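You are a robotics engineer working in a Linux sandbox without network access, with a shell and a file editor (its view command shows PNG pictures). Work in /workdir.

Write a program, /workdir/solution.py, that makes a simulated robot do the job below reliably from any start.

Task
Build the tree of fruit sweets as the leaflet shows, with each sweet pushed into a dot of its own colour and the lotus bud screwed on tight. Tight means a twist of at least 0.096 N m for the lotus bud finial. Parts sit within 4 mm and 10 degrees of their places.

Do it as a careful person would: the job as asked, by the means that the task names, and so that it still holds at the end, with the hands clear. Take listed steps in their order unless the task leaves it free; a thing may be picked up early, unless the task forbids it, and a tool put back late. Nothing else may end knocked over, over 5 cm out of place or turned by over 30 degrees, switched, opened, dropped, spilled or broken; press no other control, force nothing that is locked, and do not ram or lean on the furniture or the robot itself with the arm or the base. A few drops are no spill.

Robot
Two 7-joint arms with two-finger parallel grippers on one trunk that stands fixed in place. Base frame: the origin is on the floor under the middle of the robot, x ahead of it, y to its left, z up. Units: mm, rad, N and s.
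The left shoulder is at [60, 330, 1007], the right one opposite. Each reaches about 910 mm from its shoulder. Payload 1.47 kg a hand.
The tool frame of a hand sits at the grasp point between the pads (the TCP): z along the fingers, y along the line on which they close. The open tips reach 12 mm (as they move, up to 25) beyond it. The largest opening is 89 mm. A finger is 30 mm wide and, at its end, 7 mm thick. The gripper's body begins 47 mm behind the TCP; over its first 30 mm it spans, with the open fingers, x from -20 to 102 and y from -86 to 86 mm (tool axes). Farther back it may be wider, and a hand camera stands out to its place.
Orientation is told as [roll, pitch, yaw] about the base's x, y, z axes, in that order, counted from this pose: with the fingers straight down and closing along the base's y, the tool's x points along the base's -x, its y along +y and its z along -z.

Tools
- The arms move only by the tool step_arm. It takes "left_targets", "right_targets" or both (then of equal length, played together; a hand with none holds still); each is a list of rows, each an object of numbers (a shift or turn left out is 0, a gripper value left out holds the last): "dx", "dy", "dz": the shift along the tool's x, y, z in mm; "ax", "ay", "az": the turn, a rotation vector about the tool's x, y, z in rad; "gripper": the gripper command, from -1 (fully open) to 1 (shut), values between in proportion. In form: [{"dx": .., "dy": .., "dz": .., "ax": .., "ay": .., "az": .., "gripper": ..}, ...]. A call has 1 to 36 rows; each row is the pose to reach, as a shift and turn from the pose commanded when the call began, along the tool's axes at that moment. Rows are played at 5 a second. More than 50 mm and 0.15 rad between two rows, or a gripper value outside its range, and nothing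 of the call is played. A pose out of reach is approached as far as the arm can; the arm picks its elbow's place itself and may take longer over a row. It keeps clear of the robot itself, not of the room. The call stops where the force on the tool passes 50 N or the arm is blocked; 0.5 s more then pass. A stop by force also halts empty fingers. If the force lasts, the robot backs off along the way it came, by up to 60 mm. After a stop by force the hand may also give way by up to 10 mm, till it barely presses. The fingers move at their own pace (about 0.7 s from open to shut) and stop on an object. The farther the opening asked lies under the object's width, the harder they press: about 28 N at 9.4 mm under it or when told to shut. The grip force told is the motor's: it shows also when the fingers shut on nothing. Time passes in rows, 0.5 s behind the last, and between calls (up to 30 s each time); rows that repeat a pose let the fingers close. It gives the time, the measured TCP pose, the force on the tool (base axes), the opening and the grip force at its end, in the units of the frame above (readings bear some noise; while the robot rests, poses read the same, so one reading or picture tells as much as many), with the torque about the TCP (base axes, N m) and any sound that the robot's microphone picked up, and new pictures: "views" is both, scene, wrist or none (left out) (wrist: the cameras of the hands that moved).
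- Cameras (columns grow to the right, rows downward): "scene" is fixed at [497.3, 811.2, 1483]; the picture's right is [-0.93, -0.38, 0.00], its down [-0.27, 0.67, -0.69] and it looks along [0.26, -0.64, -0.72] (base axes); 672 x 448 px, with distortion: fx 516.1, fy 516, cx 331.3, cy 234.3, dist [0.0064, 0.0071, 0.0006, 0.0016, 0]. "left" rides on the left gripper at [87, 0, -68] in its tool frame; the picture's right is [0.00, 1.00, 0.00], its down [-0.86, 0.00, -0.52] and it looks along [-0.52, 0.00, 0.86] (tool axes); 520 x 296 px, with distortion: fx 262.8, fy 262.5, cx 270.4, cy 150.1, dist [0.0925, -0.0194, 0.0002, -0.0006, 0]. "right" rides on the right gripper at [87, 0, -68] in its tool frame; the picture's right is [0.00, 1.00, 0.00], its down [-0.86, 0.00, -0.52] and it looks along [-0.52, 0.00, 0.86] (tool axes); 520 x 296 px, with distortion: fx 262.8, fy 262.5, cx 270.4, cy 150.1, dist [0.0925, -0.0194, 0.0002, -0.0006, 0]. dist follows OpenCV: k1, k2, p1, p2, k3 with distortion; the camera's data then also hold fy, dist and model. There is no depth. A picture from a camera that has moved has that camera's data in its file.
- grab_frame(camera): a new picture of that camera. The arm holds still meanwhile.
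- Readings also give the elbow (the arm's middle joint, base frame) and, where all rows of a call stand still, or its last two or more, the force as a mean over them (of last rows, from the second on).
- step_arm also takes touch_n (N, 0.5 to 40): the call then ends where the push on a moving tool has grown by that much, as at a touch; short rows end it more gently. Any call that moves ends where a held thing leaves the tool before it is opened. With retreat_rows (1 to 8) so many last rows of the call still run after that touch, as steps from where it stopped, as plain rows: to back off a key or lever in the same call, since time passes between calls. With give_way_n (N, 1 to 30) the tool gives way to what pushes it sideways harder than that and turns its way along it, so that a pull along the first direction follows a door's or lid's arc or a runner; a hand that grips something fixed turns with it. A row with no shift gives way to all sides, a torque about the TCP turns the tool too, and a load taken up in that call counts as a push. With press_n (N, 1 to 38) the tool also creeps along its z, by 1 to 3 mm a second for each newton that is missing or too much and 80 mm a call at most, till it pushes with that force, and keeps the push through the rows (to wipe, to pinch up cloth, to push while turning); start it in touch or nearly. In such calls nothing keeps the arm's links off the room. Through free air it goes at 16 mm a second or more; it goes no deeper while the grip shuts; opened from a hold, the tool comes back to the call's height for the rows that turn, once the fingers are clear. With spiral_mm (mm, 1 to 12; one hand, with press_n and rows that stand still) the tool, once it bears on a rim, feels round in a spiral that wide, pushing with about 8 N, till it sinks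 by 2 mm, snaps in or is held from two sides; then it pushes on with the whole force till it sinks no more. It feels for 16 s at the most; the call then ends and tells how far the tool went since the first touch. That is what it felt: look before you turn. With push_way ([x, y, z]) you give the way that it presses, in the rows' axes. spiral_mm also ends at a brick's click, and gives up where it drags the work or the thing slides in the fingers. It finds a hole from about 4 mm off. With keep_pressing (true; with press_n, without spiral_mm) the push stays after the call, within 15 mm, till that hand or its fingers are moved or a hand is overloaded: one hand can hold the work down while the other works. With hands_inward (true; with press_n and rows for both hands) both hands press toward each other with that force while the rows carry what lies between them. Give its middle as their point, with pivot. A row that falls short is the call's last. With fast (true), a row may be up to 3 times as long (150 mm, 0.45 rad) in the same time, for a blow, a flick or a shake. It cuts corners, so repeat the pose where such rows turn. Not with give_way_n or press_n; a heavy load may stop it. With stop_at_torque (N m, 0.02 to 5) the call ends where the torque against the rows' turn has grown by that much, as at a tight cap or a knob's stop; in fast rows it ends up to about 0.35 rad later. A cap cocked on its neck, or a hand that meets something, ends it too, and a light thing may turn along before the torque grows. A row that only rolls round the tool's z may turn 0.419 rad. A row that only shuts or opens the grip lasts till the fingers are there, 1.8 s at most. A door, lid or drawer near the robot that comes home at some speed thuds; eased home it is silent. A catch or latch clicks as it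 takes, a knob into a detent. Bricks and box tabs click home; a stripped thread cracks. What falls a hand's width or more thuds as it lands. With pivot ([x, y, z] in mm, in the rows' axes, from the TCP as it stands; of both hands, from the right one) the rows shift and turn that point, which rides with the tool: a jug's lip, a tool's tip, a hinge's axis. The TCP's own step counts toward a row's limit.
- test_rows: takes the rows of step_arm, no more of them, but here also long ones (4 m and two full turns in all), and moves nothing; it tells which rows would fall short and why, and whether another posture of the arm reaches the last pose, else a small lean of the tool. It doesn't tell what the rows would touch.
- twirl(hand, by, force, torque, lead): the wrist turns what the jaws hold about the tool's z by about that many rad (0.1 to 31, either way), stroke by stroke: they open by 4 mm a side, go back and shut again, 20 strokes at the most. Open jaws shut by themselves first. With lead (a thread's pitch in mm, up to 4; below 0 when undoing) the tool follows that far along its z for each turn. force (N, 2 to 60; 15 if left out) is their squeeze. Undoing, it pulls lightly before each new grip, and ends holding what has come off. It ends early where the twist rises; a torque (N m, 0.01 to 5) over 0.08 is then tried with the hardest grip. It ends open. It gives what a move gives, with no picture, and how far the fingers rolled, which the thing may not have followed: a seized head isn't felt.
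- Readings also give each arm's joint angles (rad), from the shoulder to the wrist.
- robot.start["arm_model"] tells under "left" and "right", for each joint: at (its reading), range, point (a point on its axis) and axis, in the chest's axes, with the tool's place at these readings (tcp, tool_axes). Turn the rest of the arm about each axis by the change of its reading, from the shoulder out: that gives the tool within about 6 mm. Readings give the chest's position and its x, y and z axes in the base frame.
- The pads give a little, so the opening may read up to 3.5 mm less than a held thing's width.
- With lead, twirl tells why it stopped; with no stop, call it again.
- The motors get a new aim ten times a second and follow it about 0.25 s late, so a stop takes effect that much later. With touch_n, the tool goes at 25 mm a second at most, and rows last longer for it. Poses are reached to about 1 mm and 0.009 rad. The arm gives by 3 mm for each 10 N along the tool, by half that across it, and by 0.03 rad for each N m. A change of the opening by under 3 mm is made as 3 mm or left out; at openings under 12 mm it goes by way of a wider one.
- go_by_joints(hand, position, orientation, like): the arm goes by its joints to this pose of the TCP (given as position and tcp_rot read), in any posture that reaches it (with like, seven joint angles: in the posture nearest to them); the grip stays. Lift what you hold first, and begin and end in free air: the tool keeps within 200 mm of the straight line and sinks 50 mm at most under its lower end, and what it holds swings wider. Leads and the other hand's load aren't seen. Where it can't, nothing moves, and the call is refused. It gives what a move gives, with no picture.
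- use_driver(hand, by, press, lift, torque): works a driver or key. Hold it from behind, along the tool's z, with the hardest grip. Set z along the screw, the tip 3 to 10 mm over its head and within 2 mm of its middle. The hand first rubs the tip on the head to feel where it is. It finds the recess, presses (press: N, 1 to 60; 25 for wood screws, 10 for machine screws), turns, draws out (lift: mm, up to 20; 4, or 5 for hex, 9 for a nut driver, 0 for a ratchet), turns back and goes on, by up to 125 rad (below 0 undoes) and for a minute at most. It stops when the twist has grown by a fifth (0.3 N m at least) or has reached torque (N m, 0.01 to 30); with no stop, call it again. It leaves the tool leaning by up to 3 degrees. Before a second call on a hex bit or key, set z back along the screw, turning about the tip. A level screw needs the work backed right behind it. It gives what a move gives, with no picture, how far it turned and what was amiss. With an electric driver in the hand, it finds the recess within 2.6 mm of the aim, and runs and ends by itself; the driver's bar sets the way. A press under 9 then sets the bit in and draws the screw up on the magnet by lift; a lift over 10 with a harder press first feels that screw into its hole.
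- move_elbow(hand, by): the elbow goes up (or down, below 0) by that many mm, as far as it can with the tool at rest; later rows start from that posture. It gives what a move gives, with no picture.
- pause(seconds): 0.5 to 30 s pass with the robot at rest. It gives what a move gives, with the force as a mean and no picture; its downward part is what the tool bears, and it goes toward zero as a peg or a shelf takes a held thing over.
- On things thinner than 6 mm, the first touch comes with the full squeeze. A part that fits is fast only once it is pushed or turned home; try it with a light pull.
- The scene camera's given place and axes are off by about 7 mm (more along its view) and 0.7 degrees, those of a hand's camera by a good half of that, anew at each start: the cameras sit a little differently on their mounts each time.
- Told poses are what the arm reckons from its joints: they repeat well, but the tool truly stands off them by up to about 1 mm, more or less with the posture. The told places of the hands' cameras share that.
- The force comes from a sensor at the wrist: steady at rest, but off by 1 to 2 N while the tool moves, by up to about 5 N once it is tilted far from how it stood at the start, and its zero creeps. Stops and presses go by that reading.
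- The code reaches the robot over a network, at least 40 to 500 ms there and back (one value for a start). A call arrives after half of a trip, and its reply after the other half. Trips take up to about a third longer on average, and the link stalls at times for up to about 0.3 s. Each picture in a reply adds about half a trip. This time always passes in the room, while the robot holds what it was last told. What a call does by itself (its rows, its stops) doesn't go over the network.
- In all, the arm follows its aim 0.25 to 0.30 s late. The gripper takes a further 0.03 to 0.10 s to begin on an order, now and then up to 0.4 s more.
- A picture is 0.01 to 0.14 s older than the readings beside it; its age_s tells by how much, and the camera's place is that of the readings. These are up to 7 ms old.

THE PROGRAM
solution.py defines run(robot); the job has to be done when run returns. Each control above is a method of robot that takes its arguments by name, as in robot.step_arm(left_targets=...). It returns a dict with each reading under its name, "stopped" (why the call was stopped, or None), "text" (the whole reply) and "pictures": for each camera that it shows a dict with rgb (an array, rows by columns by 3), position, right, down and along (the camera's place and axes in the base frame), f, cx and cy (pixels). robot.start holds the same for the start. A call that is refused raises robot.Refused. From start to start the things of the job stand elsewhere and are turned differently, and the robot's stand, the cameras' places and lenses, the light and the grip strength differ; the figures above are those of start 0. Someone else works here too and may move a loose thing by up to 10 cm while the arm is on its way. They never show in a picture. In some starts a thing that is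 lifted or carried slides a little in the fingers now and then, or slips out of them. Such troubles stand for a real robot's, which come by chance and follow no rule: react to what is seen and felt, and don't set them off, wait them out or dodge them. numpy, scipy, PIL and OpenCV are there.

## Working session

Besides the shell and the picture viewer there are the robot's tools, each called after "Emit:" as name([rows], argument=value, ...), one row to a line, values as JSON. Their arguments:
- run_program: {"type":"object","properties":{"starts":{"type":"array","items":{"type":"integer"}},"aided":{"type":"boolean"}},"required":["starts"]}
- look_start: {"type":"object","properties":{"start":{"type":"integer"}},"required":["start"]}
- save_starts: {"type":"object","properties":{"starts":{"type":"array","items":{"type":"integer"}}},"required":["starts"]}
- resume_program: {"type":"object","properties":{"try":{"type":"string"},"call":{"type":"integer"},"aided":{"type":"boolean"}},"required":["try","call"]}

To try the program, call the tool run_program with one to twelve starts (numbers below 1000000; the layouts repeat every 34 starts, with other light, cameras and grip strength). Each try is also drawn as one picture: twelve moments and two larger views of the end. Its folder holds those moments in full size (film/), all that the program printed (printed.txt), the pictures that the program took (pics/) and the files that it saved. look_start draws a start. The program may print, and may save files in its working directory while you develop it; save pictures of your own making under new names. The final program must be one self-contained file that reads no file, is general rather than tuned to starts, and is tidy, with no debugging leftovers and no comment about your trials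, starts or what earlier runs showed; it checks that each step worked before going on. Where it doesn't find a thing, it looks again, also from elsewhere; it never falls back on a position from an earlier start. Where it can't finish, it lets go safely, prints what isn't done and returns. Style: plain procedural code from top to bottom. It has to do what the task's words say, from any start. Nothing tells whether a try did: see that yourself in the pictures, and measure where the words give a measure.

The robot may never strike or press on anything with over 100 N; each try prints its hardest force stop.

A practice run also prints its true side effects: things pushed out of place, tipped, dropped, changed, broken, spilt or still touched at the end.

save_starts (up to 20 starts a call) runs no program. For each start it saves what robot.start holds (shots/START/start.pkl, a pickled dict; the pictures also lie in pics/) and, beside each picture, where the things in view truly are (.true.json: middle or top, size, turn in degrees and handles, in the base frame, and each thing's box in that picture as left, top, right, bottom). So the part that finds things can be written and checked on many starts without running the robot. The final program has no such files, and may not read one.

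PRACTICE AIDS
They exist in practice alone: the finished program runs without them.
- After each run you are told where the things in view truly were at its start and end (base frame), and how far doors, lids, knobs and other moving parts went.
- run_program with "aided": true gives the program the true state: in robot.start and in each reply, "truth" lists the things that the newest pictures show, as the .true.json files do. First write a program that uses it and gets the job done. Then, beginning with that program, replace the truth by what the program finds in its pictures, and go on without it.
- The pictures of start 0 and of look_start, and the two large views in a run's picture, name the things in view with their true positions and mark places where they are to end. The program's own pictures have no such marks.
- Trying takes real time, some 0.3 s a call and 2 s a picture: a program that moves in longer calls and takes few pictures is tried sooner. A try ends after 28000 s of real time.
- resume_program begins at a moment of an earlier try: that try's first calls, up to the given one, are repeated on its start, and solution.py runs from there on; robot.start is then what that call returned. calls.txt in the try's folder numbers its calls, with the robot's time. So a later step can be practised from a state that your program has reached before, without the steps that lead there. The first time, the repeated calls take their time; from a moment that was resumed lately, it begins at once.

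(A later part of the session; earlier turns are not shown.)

```bash
cd /workdir && wc -l src/*.py dev/*.py && cat src/vision.py src/find.py
```

```text
  126 src/find.py
  369 src/job.py
   98 src/motion.py
  196 src/plan.py
  120 src/vision.py
   54 dev/base.py
    7 dev/build.py
   19 dev/cam.py
   11 dev/data.py
   30 dev/e1.py
   37 dev/e2.py
   33 dev/e3.py
   39 dev/e4.py
   18 dev/e5.py
   18 dev/e6.py
   44 dev/m1.py
   18 dev/m2.py
   20 dev/m3.py
   19 dev/m4.py
   40 dev/m5.py
   45 dev/m6.py
   23 dev/m7.py
   19 dev/m8.py
   14 dev/m9.py
   12 dev/mont.py
   25 dev/t1.py
   33 dev/t2.py
   16 dev/t3.py
   16 dev/t4.py
   54 dev/wrap.py
 1573 total
import itertools
from types import SimpleNamespace

import cv2
import numpy as np
from scipy.optimize import least_squares
from scipy.spatial.transform import Rotation

TABLE = 720.0
UP = np.array([0.0, 0.0, 1.0])
THIRD = 2 * np.pi / 3
HUES = {'purple': (-85, -42), 'pink': (-42, -6), 'red': (-6, 19), 'orange': (19, 38), 'yellow': (38, 62),
        'green': (66, 135)}
TINTS = {'purple': (0.55, 0.18, 0.53), 'pink': (1.7, 0.85, 1.15), 'red': (1.2, 0.2, 0.05), 'orange': (1.5, 0.85, 0.1),
         'yellow': (1.5, 1.2, 0.1), 'green': (0.43, 0.74, 0.12), 'grey': (1.0, 1.0, 1.0)}


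def wrap(angle, period=2 * np.pi):
    return (angle + period / 2) % period - period / 2


def distance(a, b):
    return np.linalg.norm(np.asarray(a)[..., :2] - np.asarray(b)[..., :2], axis=-1)


def heading_vector(angle):
    return np.stack([np.cos(angle), np.sin(angle), np.zeros_like(angle)], -1)


def ring(radius, height=0.0, count=48, phase=0.0):
    return radius * heading_vector(phase + np.arange(count) * 2 * np.pi / count) + height * UP


def lathe(profile):
    return np.vstack([ring(radius, height) for height, radius in profile])


def camera(picture, mount):
    u, _, v = np.linalg.svd(np.array([picture['right'], picture['down'], picture['along']], float).T)
    axes = u @ v
    return SimpleNamespace(picture=picture, origin=np.array(picture['position']) + axes @ mount[:3],
                           axes=axes @ Rotation.from_rotvec(mount[3:]).as_matrix())


def project(view, points):
    """Pixels of points in the base frame; what lies behind or far beside the camera lands outside the picture."""
    picture = view.picture
    local = (np.asarray(points, float) - view.origin) @ view.axes
    depth = np.maximum(local[..., 2], 1e-3)
    x, y = np.clip(local[..., 0] / depth, -1.5, 1.5), np.clip(local[..., 1] / depth, -1.5, 1.5)
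    k1, k2, p1, p2, k3 = picture['dist']
    r2 = np.minimum(x * x + y * y, 2.0)
    gain = 1 + r2 * (k1 + r2 * (k2 + r2 * k3))
    return np.stack([picture['f'] * (x * gain + 2 * p1 * x * y + p2 * (r2 + 2 * x * x)) + picture['cx'],
                     picture['fy'] * (y * gain + 2 * p2 * x * y + p1 * (r2 + 2 * y * y)) + picture['cy']], -1)


def sample(image, pixels, outside=0.0):
    return cv2.remap(image, pixels.astype(np.float32), None, cv2.INTER_LINEAR, borderValue=(outside,) * 3)


def table_grid(step):
    return np.stack(np.meshgrid(np.arange(480, 980, step), np.arange(-520, 760, step), [0.0], indexing='ij'), -1)[:, :, 0]


def table_white(picture):
    """The colour of the bare grey table in this camera."""
    pixels = project(camera(picture, np.zeros(6)), table_grid(10)[5:40] + TABLE * UP)
    colours = sample(picture['rgb'], pixels).reshape(-1, 3)
    return np.median(colours[(colours.min(1) > 0.65 * colours.max(1)) & (colours.min(1) > 45)], 0)


def make_view(picture, mount, white):
    view = camera(picture, mount)
    view.rgb = cv2.GaussianBlur((picture['rgb'] / white).astype(np.float32), (0, 0), 0.7)
    hue, saturation, value = cv2.split(cv2.cvtColor(view.rgb, cv2.COLOR_RGB2HSV))
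    hue = (hue + 120) % 360 - 120
    vivid = (saturation > 0.3) & (value * saturation > 0.13)
    masks = {name: vivid & (hue >= low) & (hue < high) for name, (low, high) in HUES.items()}
    masks['grey'] = (saturation < 0.3) & (value > 0.4)
    masks['fruit'] = vivid & ~masks['green']
    masks['gold'] = vivid & (hue > 30) & (hue < 62)
    view.masks = {name: mask.astype(np.float32) for name, mask in masks.items()}
    return view


def contrast(inside, outside):
    """Channel weights that tell two colours apart whatever gloss or grey is added to them."""
    weights = np.subtract(TINTS[inside], TINTS[outside])
    weights -= weights.mean()
    return weights / (weights @ weights)


def outline_shift(view, cloud, weights, span, rough=0.4):
    """How far (pixels) the outline of a convex body lies from that of the cloud; None if it is not clearly seen."""
    field = view.rgb @ np.float32(weights)
    normals = ring(1, count=40)[:, :2]
    pixels = project(view, cloud)
    rim = pixels[(pixels @ normals.T).argmax(0)]
    design = np.c_[normals, np.ones(len(normals))]
    scale = view.picture['f'] / max((cloud.mean(0) - view.origin) @ view.axes[:, 2], 30)
    shift, tolerance = np.zeros(2), 0.5 + rough * scale
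    for reach in (span * scale + 2, span * scale / 2 + 2, 1.5 * scale + 2):
        steps = np.arange(-reach, reach, 0.5)
        profiles = sample(field, rim[:, None] + shift + steps[:, None] * normals[:, None], np.nan)
        fall = np.nan_to_num(profiles[:, :-3] - profiles[:, 3:])
        peak = fall.max(1)
        near = abs(np.arange(fall.shape[1]) - fall.argmax(1)[:, None]) < 6
        share = np.maximum(fall - 0.5 * peak[:, None], 0) * near + 1e-9
        offsets = share @ (steps[:-3] + 0.75) / share.sum(1)
        strong = (peak > max(0.05, 0.25 * np.percentile(peak, 75))) & np.isfinite(profiles).all(1)
        if strong.mean() < 0.6:
            return None
        fit = np.zeros(3)
        for width in (reach, reach / 2, reach / 4 + 0.3, tolerance, tolerance):
            trust = strong / (1 + ((offsets - design @ fit) / width) ** 2) ** 2
            fit = np.linalg.solve(design.T * trust @ design + np.diag([1e-3, 1e-3, 1]), design.T * trust @ offsets)
        shift += fit[:2]
    agree = strong & (abs(offsets - design @ fit) < tolerance)
    return shift if agree.mean() > 0.62 and abs(fit[2]) < 0.8 + 1.2 * scale else None
from vision import *
#--
PLATE_HEIGHT, PLATE_RADIUS = 52.0, 67.0
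DISC, POST, PEG, DOT = 15.0, 60.0, 13.0, 14.0
TIERS = {
    'large tier': SimpleNamespace(radius=100, post=20, ring=82, phase=0, dots=('yellow', 'red') * 3),
    'medium tier': SimpleNamespace(radius=70, post=20, ring=52.5, phase=np.pi / 6, dots=('orange', 'purple') * 3),
    'small tier': SimpleNamespace(radius=50, post=12.5, ring=34, phase=0, dots=('pink',) * 3)}
SWEETS = {
    'red': SimpleNamespace(name='chilli', waist=10, profile=((3, 7), (6, 8), (12, 8), (20, 7), (30, 4.3), (39, 0.7))),
    'yellow': SimpleNamespace(name='mango', waist=13, profile=((0, 4), (3, 7.5), (8, 9.8), (13, 10.5), (19, 9.8), (27, 6.5), (33, 1))),
    'orange': SimpleNamespace(name='orange', waist=11, profile=((0, 4), (2, 7.5), (6, 10.8), (11, 12), (16, 10.8), (20, 7.5), (22.5, 3))),
    'purple': SimpleNamespace(name='mangosteen', waist=11.5, profile=((0, 4), (2, 7.7), (6, 11), (11.5, 12.3), (17, 11), (21, 7.5))),
    'pink': SimpleNamespace(name='rose apple', waist=8, profile=((0, 6), (2, 9.3), (7, 10.8), (14, 9.8), (23, 6.8), (28, 2.5)))}
BUD = ((0, 12), (12, 12), (22, 14.3), (35, 9.5), (48, 0.3))
PEDESTAL = ((1, 66.3), (PLATE_HEIGHT, 64.3))
GOLD_ON_GREY = (1.4, 0.0, -0.85)
BLOCK_TOP, PITCH, PIN = 22.0, 44.0, 14.0
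HOLES = np.array([(PITCH * i, PITCH * j, BLOCK_TOP) for i in (-1, 0, 1) for j in (-2, -1, 0, 1, 2)])


def place(points, pose):
    """Points of a thing in the base frame; a pose is x, y, z of its foot and its turn about the vertical."""
    return points @ Rotation.from_rotvec(pose[3] * UP).as_matrix().T + pose[:3]


def dots_of(name):
    tier = TIERS[name]
    return ring(tier.ring, DISC, len(tier.dots), tier.phase)


def best_match(view, pattern, height, turns, allowed=None, step=3.0):
    """Score and pose at which a pattern, a list of colours with points at one height, agrees best with a view."""
    grid = table_grid(step)
    rows, columns = grid.shape[:2]
    maps = [np.pad(sample(view.masks[colour], project(view, grid + (height + points[0, 2]) * UP)), 50)
            for colour, points in pattern]
    best = (0.0, None)
    for turn in turns:
        score = 1.0 if allowed is None else allowed(grid)
        for seen, (_, points) in zip(maps, pattern):
            cells = 50 + np.round(place(points, np.array([0, 0, 0, turn]))[:, :2] / step).astype(int)
            score = score * (0.02 + sum(seen[i:i + rows, j:j + columns] for i, j in cells) / len(cells))
        score = cv2.GaussianBlur(score ** (1 / len(pattern)), (0, 0), 1.0)
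        i, j = np.unravel_index(score.argmax(), score.shape)
        if score[i, j] > best[0]:
            best = (score[i, j], np.array([*grid[i, j, :2], height, turn]))
    return best


def pattern_of(job, name):
    """The colours by which a thing is known, and the turns that have to be tried."""
    if name in TIERS:
        tier, count = TIERS[name], len(TIERS[name].dots)
        marks = [(colour, np.vstack([dot + ring(9, count=4) for dot, its in zip(dots_of(name), tier.dots) if its == colour]))
                 for colour in dict.fromkeys(tier.dots)]
        leaf = ring(tier.ring + 6, DISC, count, tier.phase + np.pi / count)
        return marks + [('green', leaf)], np.arange(-THIRD / 2, THIRD / 2, 6 / tier.ring)
    if name == 'pedestal':
        return [('gold', ring(60, PLATE_HEIGHT, 16)), ('gold', ring(35, PLATE_HEIGHT, 8)), ('gold', ring(60, 0, 16)),
                ('grey', ring(73, PLATE_HEIGHT, 16))], [0.0]
    if name == 'bud':
        return [('gold', ring(5, z, 4)) for z in (8, 22, 34)] + [('grey', ring(32, 22, 12))] * 2, [0.0]
    gaps = np.array([(PITCH * i, PITCH * j, BLOCK_TOP) for i in (-0.5, 0.5) for j in (-1.5, -0.5, 0.5, 1.5)])
    held = {index: colour for (owner, index), colour in job.sweets.items() if owner == 'block'}
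    fruit = [(colour, HOLES[[index for index in held if held[index] == colour]] + 11 * UP) for colour in set(held.values())]
    return (fruit or [('fruit', HOLES + 11 * UP)]) + [('grey', gaps)], np.arange(-1.57, 4.71 if held else 1.57, 0.06)


def marks_of(job, name):
    """The outlines by which a thing is measured: a point of it, the body round that point, its contrast and roughness."""
    if name in TIERS:
        return [(dot, np.vstack([ring(DOT)] + [lathe(SWEETS[colour].profile)] * ((name, index) in job.sweets)), contrast(colour, 'green'), 0.4)
                for index, (dot, colour) in enumerate(zip(dots_of(name), TIERS[name].dots))]
    if name == 'block':
        return [(HOLES[index], lathe(SWEETS[colour].profile), contrast(colour, 'grey'), 0.5)
                for (owner, index), colour in job.sweets.items() if owner == 'block']
    if name == 'pedestal':
        return [(PLATE_HEIGHT * UP, lathe(PEDESTAL) - PLATE_HEIGHT * UP, GOLD_ON_GREY, 1.1)]
    return [(22 * UP, lathe(BUD) - 22 * UP, GOLD_ON_GREY, 0.7)]


def sightings(job, view, name, pose, span):
    """Points of a thing with the pixels at which they are seen."""
    seen = []
    for point, body, weights, rough in marks_of(job, name):
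        shift = outline_shift(view, body + place(point, pose), weights, span, rough)
        if shift is not None:
            seen.append((point, project(view, place(point, pose)) + shift))
    return seen


def measure(job, view, name, pose):
    """The exact pose of a thing that stands near this pose and the number of marks that agree on it."""
    agreed = 0
    for span in (5, 2.5):
        seen = sightings(job, view, name, pose, span)
        if not seen:
            return pose, 0
        points, pixels = map(np.array, zip(*seen))
        changed = lambda change: pose + [change[0], change[1], 0, change[2] / 100]
        fit = least_squares(lambda change: np.r_[(project(view, place(points, changed(change))) - pixels).ravel(),
                                                 change * [0.02, 0.02, 0.3]], np.zeros(3), loss='soft_l1', f_scale=0.5)
        pose, agreed = changed(fit.x), (np.hypot(*fit.fun[:-3].reshape(-1, 2).T) < 2.2).sum()
    return pose, agreed


def peg_turn(view, pose):
    """The turn of the pedestal's three-sided peg, from the edges between its bright top and its dark sides."""
    brightness = np.log(view.rgb.sum(-1) + 0.1)
    along = np.linspace(-6.5, 6.5, 12)
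    shifts = np.array([(x, y, 0) for x in np.arange(-2.5, 2.6, 0.5) for y in np.arange(-2.5, 2.6, 0.5)])
    top = pose[:3] + (PLATE_HEIGHT + PEG) * UP + shifts[:, None]
    steps = []
    for turn in np.radians(np.arange(360)):
        edge = top + along[:, None] * heading_vector(turn + np.pi / 2)
        inner, outer = (sample(brightness, project(view, edge - depth * heading_vector(turn))) for depth in (3.7, 5.6))
        steps.append(np.sort(inner - outer)[:, :9].mean(1))
    score = np.reshape(steps, (3, 120, -1)).sum(0).max(1)
    return wrap(np.radians(score.argmax()), THIRD), score.max()


def sweet_colours(view, pose):
    """For each hole of the block, how much of each colour stands in it."""
    pixels = project(view, place(HOLES, pose)[:, None] + np.vstack([ring(3.5, z, 6) for z in (9, 15)]))
    return np.stack([sample(view.masks[colour], pixels).mean(1) for colour in SWEETS], 1)
```

```bash
cd /workdir && cat src/plan.py src/motion.py
```

```text
from find import *
#--
SHOULDERS = {'left': np.array([60.0, 330.0, 1007.0]), 'right': np.array([60.0, -330.0, 1007.0])}
BERTHS = {'small tier': 164, 'bud': 138}
ARM_SPAN, WRIST_OFFSET, WRIST_LENGTH = 636.0, 76.0, 247.0


def bearing(hand, point):
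    away = point[:3] - SHOULDERS[hand]
    return np.arctan2(away[1], away[0])


def attitude(heading, tilt):
    """Tool axes with the camera's side facing the heading and the fingers leaning that way by the tilt."""
    ahead = heading_vector(heading)
    x, z = ahead * np.cos(tilt) + UP * np.sin(tilt), ahead * np.sin(tilt) - UP * np.cos(tilt)
    return np.column_stack([x, np.cross(z, x), z])


def stretch(hand, position, axes):
    """How far the wrist has to be from the shoulder for this pose of the tool."""
    x, y, z = (SHOULDERS[hand] - position) @ axes
    return np.hypot(np.hypot(x, y) - WRIST_OFFSET, z + WRIST_LENGTH)


def within_reach(hand, position, heading, tilt):
    """The same pose, drawn toward the shoulder as far as it has to be."""
    back = -heading_vector(bearing(hand, position))
    pull = next((pull for pull in range(0, 400, 4) if stretch(hand, position + pull * back, attitude(heading, tilt)) < ARM_SPAN + 3), 0)
    return position + pull * back, heading, tilt


def tip_length(opening):
    return np.sqrt(55 ** 2 - (opening / 2 - 9) ** 2) - 30


def gripper_hull(opening):
    """Points on the fingers, their links, the palm and the camera, in the tool's axes."""
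    side, tip = opening / 2, tip_length(opening)
    boxes = [((-15, 15), (side, side + 7), (tip - 17, tip)), ((-15, 15), (side, side + 11), (tip - 36, tip - 18)),
             ((-17, 17), (side, side + 20), (tip - 48, tip - 46)), ((-20, 20), (8, side + 42), (tip - 68, tip - 62)),
             ((-42, 42), (4, 56), (-78, -77)), ((-48, -47), (4, 45), (-240, -90)), ((55, 103), (4, 46), (-48, -47))]
    half = np.vstack([list(itertools.product(*[np.linspace(low, high, 1 + int(np.ceil((high - low - 1) / 12))) for low, high in box]))
                      for box in boxes])
    return np.vstack([half, half * [1, -1, 1]])


def solids(job, without=()):
    """Everything on the table as upright cylinders: x, y, radius and top."""
    found = []
    for name, pose in job.things.items():
        if name in without:
            continue
        if name == 'block':
            found += [(x, y, 31, z) for x, y, z in place(HOLES, pose)]
            continue
        if name in TIERS:
            shape = ((TIERS[name].radius, DISC), (TIERS[name].post, POST), (11, POST + PEG))
        else:
            shape = ((PLATE_RADIUS, PLATE_HEIGHT), (11, PLATE_HEIGHT + PEG)) if name == 'pedestal' else ((14.5, 35), (8, 48))
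        found += [(*pose[:2], radius, pose[2] + height) for radius, height in shape]
    for spot, colour in job.sweets.items():
        if spot not in without:
            x, y, z = position_of(job, spot)
            found += [(x, y, girth(colour) / 2, z + 20), (x, y, 7, z + SWEETS[colour].profile[-1][0] + 2)]
    return np.array(found)


def position_of(job, spot):
    """Where a sweet stands in a hole of the block or on a dot of a tier."""
    name, index = spot
    return place((HOLES if name == 'block' else dots_of(name))[index], job.things[name])


def girth(colour):
    return 2 * max(radius for _, radius in SWEETS[colour].profile)


def clearance(points, obstacles, floor):
    """The smallest gap between points and cylinders; those no higher than the floor do not count."""
    obstacles = obstacles[(obstacles[:, 3] > floor + 1) & (distance(obstacles, points[0]) < 280 + obstacles[:, 2])]
    beside = distance(points[:, None], obstacles) - obstacles[:, 2]
    return np.maximum(beside, points[:, 2:] - obstacles[:, 3]).min(initial=50.0)


def hold_point(grasp, tilt):
    """Where the middle of the grasp lies in the tool's axes when the finger tips are as deep as they may be."""
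    across = -min(8.0, 25 * np.sin(tilt))
    depth = (grasp.depth - (15 + across) * np.sin(tilt)) / np.cos(tilt)
    return np.array([across, 0.0, tip_length(grasp.width) - depth])


def tool_at(grasp, foot, heading, tilt):
    """The pose of the hand (position, heading, tilt) that holds a thing whose foot is here."""
    return foot[:3] + grasp.height * UP - attitude(heading, tilt) @ hold_point(grasp, tilt), heading, tilt


def pose_cost(hand, grasp, foot, heading, tilt, obstacles):
    """How awkward it is for a hand to hold a thing whose foot is here."""
    position, axes = tool_at(grasp, foot, heading, tilt)[0], attitude(heading, tilt)
    span = max(stretch(hand, position + rise * UP, axes) for rise in (0, grasp.hover))
    turned = abs(heading - bearing(hand, foot))
    if span > ARM_SPAN or turned > 2.41:
        return np.inf
    gap = clearance(gripper_hull(grasp.opening) @ axes.T + position, obstacles, foot[2] + grasp.height - grasp.depth)
    return 0.25 * turned + 0.02 * max(0, span - ARM_SPAN + 20) + 0.03 * max(0, 7 - gap) ** 2 if gap > -1 else np.inf


def plan_move(hands, grasp, source, target, obstacles, picks=None, turn=None):
    """The hand, tilt and headings that carry a thing best from one foot point to another.

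    picks limits the headings at the source; with turn, the thing has to be turned by that much, give or take thirds.
    """
    best = SimpleNamespace(cost=np.inf)
    around = np.arange(-2.4, 2.41, 0.15)
    for tilt, hand in itertools.product(np.arange(0, 1.0, 0.08), hands):
        if 2 * tilt > best.cost:
            break
        starts = bearing(hand, source) + around if picks is None else picks
        costs = sorted((pose_cost(hand, grasp, source, heading, tilt, obstacles), heading) for heading in starts)
        for cost, pick in costs[:1 if turn is None else 20]:
            if cost + 2 * tilt >= best.cost:
                break
            ends = bearing(hand, target) + around if turn is None else pick + turn + np.arange(-3, 4) * THIRD
            more, put = min((pose_cost(hand, grasp, target, heading, tilt, obstacles), heading) for heading in ends)
            if cost + more + 2 * tilt < best.cost:
                best = SimpleNamespace(cost=cost + more + 2 * tilt, hand=hand, grasp=grasp, tilt=tilt, pick=pick, put=put)
    return best


def sweet_grasp(colour):
    waist = SWEETS[colour].waist
    return SimpleNamespace(height=waist, depth=waist - 2.2, width=girth(colour), opening=girth(colour) + 11, hover=60)


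def part_grasp(name):
    if name in TIERS:
        width = 2 * TIERS[name].post
        return SimpleNamespace(height=40.0, depth=19.0, width=width, opening=width + 22, hover=70)
    if name == 'pedestal':
        return SimpleNamespace(height=PLATE_HEIGHT + 7, depth=5.5, width=17.0, opening=38.0, hover=55)
    return SimpleNamespace(height=22.0, depth=14.0, width=28.6, opening=46.0, hover=65)


def footprints(job, without=()):
    """What stands on the table as x, y and radius."""
    found = [(*pose[:2], radius_of(name)) for name, pose in job.things.items() if name not in ('block', *without)]
    return np.array(found + [(x, y, 31) for x, y, _ in place(HOLES, job.things['block'])])


def radius_of(name):
    return TIERS[name].radius if name in TIERS else PLATE_RADIUS if name == 'pedestal' else 14.5


def room_at(points, prints):
    return (distance(points[..., None, :], prints) - prints[:, 2]).min(-1)


def on_table(job, points, radius):
    """Whether a thing of this radius stands within the part of the table that other things show to be there."""
    prints = footprints(job)
    return ((points[..., 0] - radius > (prints[:, 0] - prints[:, 2]).min()) & (points[..., 0] + radius < prints[:, 0].max() + 40)
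            & (abs(points[..., 1] - np.median(prints[:, 1])) < 800) & (points[..., 1] < prints[:, 1].max() + 130)
            & (points[..., 1] > prints[:, 1].min() - 130))


def choose_site(job):
    """A place for the tree that both arms reach, with room to work around it."""
    spots = table_grid(8).reshape(-1, 3) + TABLE * UP
    spots = spots[on_table(job, spots, 55) & (distance(spots, SHOULDERS['left']) < 625)]
    needs = {'large tier': 178, 'medium tier': 190}
    short = sum(np.maximum(need - distance(spots, job.things[name]), 0) for name, need in needs.items())
    short += np.maximum(134 - room_at(spots, footprints(job, job.things)), 0)
    crowded = sum(distance(spots, job.things[name]) < need for name, need in BERTHS.items())
    way = distance(spots, SHOULDERS['right']) + 0.2 * distance(spots, job.things['pedestal'])
    return spots[(way + 8 * short + 120 * crowded).argmin()]


def choose_berth(job, name, site):
    """A free place near a small part's present one, clear of the tree and of the pedestal's way there."""
    spots = table_grid(8).reshape(-1, 3) + TABLE * UP
    spots = spots[on_table(job, spots, radius_of(name)) & (distance(spots, SHOULDERS['left']) < 680)]
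    way = [(*(site + share * (job.things['pedestal'][:3] - site))[:2], PLATE_RADIUS) for share in np.linspace(0, 1, 8)]
    room = room_at(spots, np.vstack([footprints(job, [name]), way, (*site[:2], 100)])) - max(radius_of(name), 30)
    return spots[(distance(spots, job.things[name]) - 20 * np.minimum(room, 22)).argmin()]


def choose_route(job, site):
    """A corner by way of which the pedestal slides to its site, and the least room beside its way."""
    start, prints = job.things['pedestal'][:3], footprints(job, ['pedestal'])
    corners = table_grid(12).reshape(-1, 3) + TABLE * UP
    corners = corners[on_table(job, corners, 55) & (distance(corners, (start + site) / 2) < 130)]
    share = np.linspace(0.15, 1, 12)[:, None, None]
    room = np.minimum(*[room_at(end + share * (corners - end), prints).min(0) for end in (start, site)]) - PLATE_RADIUS
    best = (np.minimum(room, 15) - 0.05 * (distance(corners, start) + distance(corners, site))).argmax()
    return corners[best], room[best]
from plan import *
#--
HANDS = ('left', 'right')
HANDS_DOWN = np.diag([-1.0, 1.0, -1.0])


class Stuck(Exception):
    """The job cannot go on."""


def tool_pose(job, hand):
    """The measured position and axes of a hand."""
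    return (np.array(job.reply[hand + '_position'], float),
            Rotation.from_euler('xyz', job.reply[hand + '_tcp_rot']).as_matrix() @ HANDS_DOWN)


def opening_of(job, hand):
    return job.reply[hand + '_gripper_width']


def force_on(job, hand):
    return np.array(job.reply[hand + '_force'], float)


def aim_of(job, hand):
    """Position, heading and tilt that the hand was last sent to; the last joint tells how far the heading is wound up."""
    position, axes = job.aims[hand]
    wound = bearing(hand, position) + job.reply[hand + '_joint angles'][6] * (1 if hand == 'left' else -1)
    return position, wound + wrap(np.arctan2(axes[0, 1], -axes[1, 1]) - wound), np.arcsin(axes[2, 0])


def go(job, hand, *stops, step=45.0, opening=None, **options):
    """Moves a hand through poses (position, heading, tilt); False if the move was stopped."""
    path, last = [], aim_of(job, hand)
    for stop in stops:
        turn = np.hypot(stop[1] - last[1], stop[2] - last[2])
        count = int(max(np.linalg.norm(stop[0] - last[0]) / step, turn / 0.13)) + 1
        path += [[a + (b - a) * min(k / count, 1) for a, b in zip(last, stop)] for k in range(1, count + 2)]
        last = stop
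    for first in range(0, len(path), 23):
        origin, axes = job.aims[hand]
        rows = []
        for position, heading, tilt in path[first:first + 23]:
            change = np.r_[(position - origin) @ axes, Rotation.from_matrix(axes.T @ attitude(heading, tilt)).as_rotvec()]
            rows.append(dict(zip(('dx', 'dy', 'dz', 'ax', 'ay', 'az'), map(float, change))))
        if opening is not None:
            rows[0]['gripper'] = 1 - 2 * opening / 89
        job.reply = job.robot.step_arm(**{hand + '_targets': rows}, **options)
        reached, turned = tool_pose(job, hand)
        if job.reply['stopped']:
            job.aims[hand] = reached, turned
            return False
        sent = attitude(heading, tilt)
        job.aims[hand] = (position + reached) / 2, Rotation.from_matrix([sent, turned]).mean().as_matrix()
    return True


def raised(stop, height):
    return stop[0] + height * UP, stop[1], stop[2]


def grip(job, hand, opening):
    job.reply = job.robot.step_arm(**{hand + '_targets': [{'gripper': 1 - 2 * opening / 89}]})


def travel(job, hand, stop, hanging=0.0, opening=None):
    """Goes up, over everything on the table and down to a pose; hanging is how far a load reaches below the finger tips."""
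    other = HANDS[hand == 'left']
    if job.working == other:
        park(job, other)
    job.working = hand
    start = aim_of(job, hand)
    level = max(solids(job)[:, 3].max() + 42 + hanging, min(start[0][2], stop[0][2]))
    if distance(start[0], stop[0]) < 12 and abs(start[1] - stop[1]) < 0.2:
        return go(job, hand, stop, opening=opening)
    corners = [within_reach(hand, *raised(end, level - end[0][2])) for end in (start, stop) if end[0][2] < level - 3]
    return go(job, hand, *corners, stop, opening=opening)


def park(job, hand):
    """Takes a hand back to its own side, out of the other's way."""
    job.working = hand
    rest = SHOULDERS[hand] + [370, 120 * np.sign(SHOULDERS[hand][1]), 10]
    travel(job, hand, (rest, np.clip(aim_of(job, hand)[1], -1.5, 1.5), 0.0))
    job.working = None


def look(job, name):
    picture = job.robot.grab_frame(camera=name)['pictures'][name]
    return make_view(picture, job.mounts[name], job.whites[name])


def lower(job, hand, stop, slow, touch):
    """Lowers a hand to a pose, the last stretch by feel; gives by how much it stays above it."""
    if aim_of(job, hand)[0][2] > stop[0][2] + slow + 2 and not go(job, hand, raised(stop, slow), step=20):
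        return slow
    go(job, hand, stop, step=5 if slow > 22 else 2.5, touch_n=touch)
    return tool_pose(job, hand)[0][2] - stop[0][2]
```

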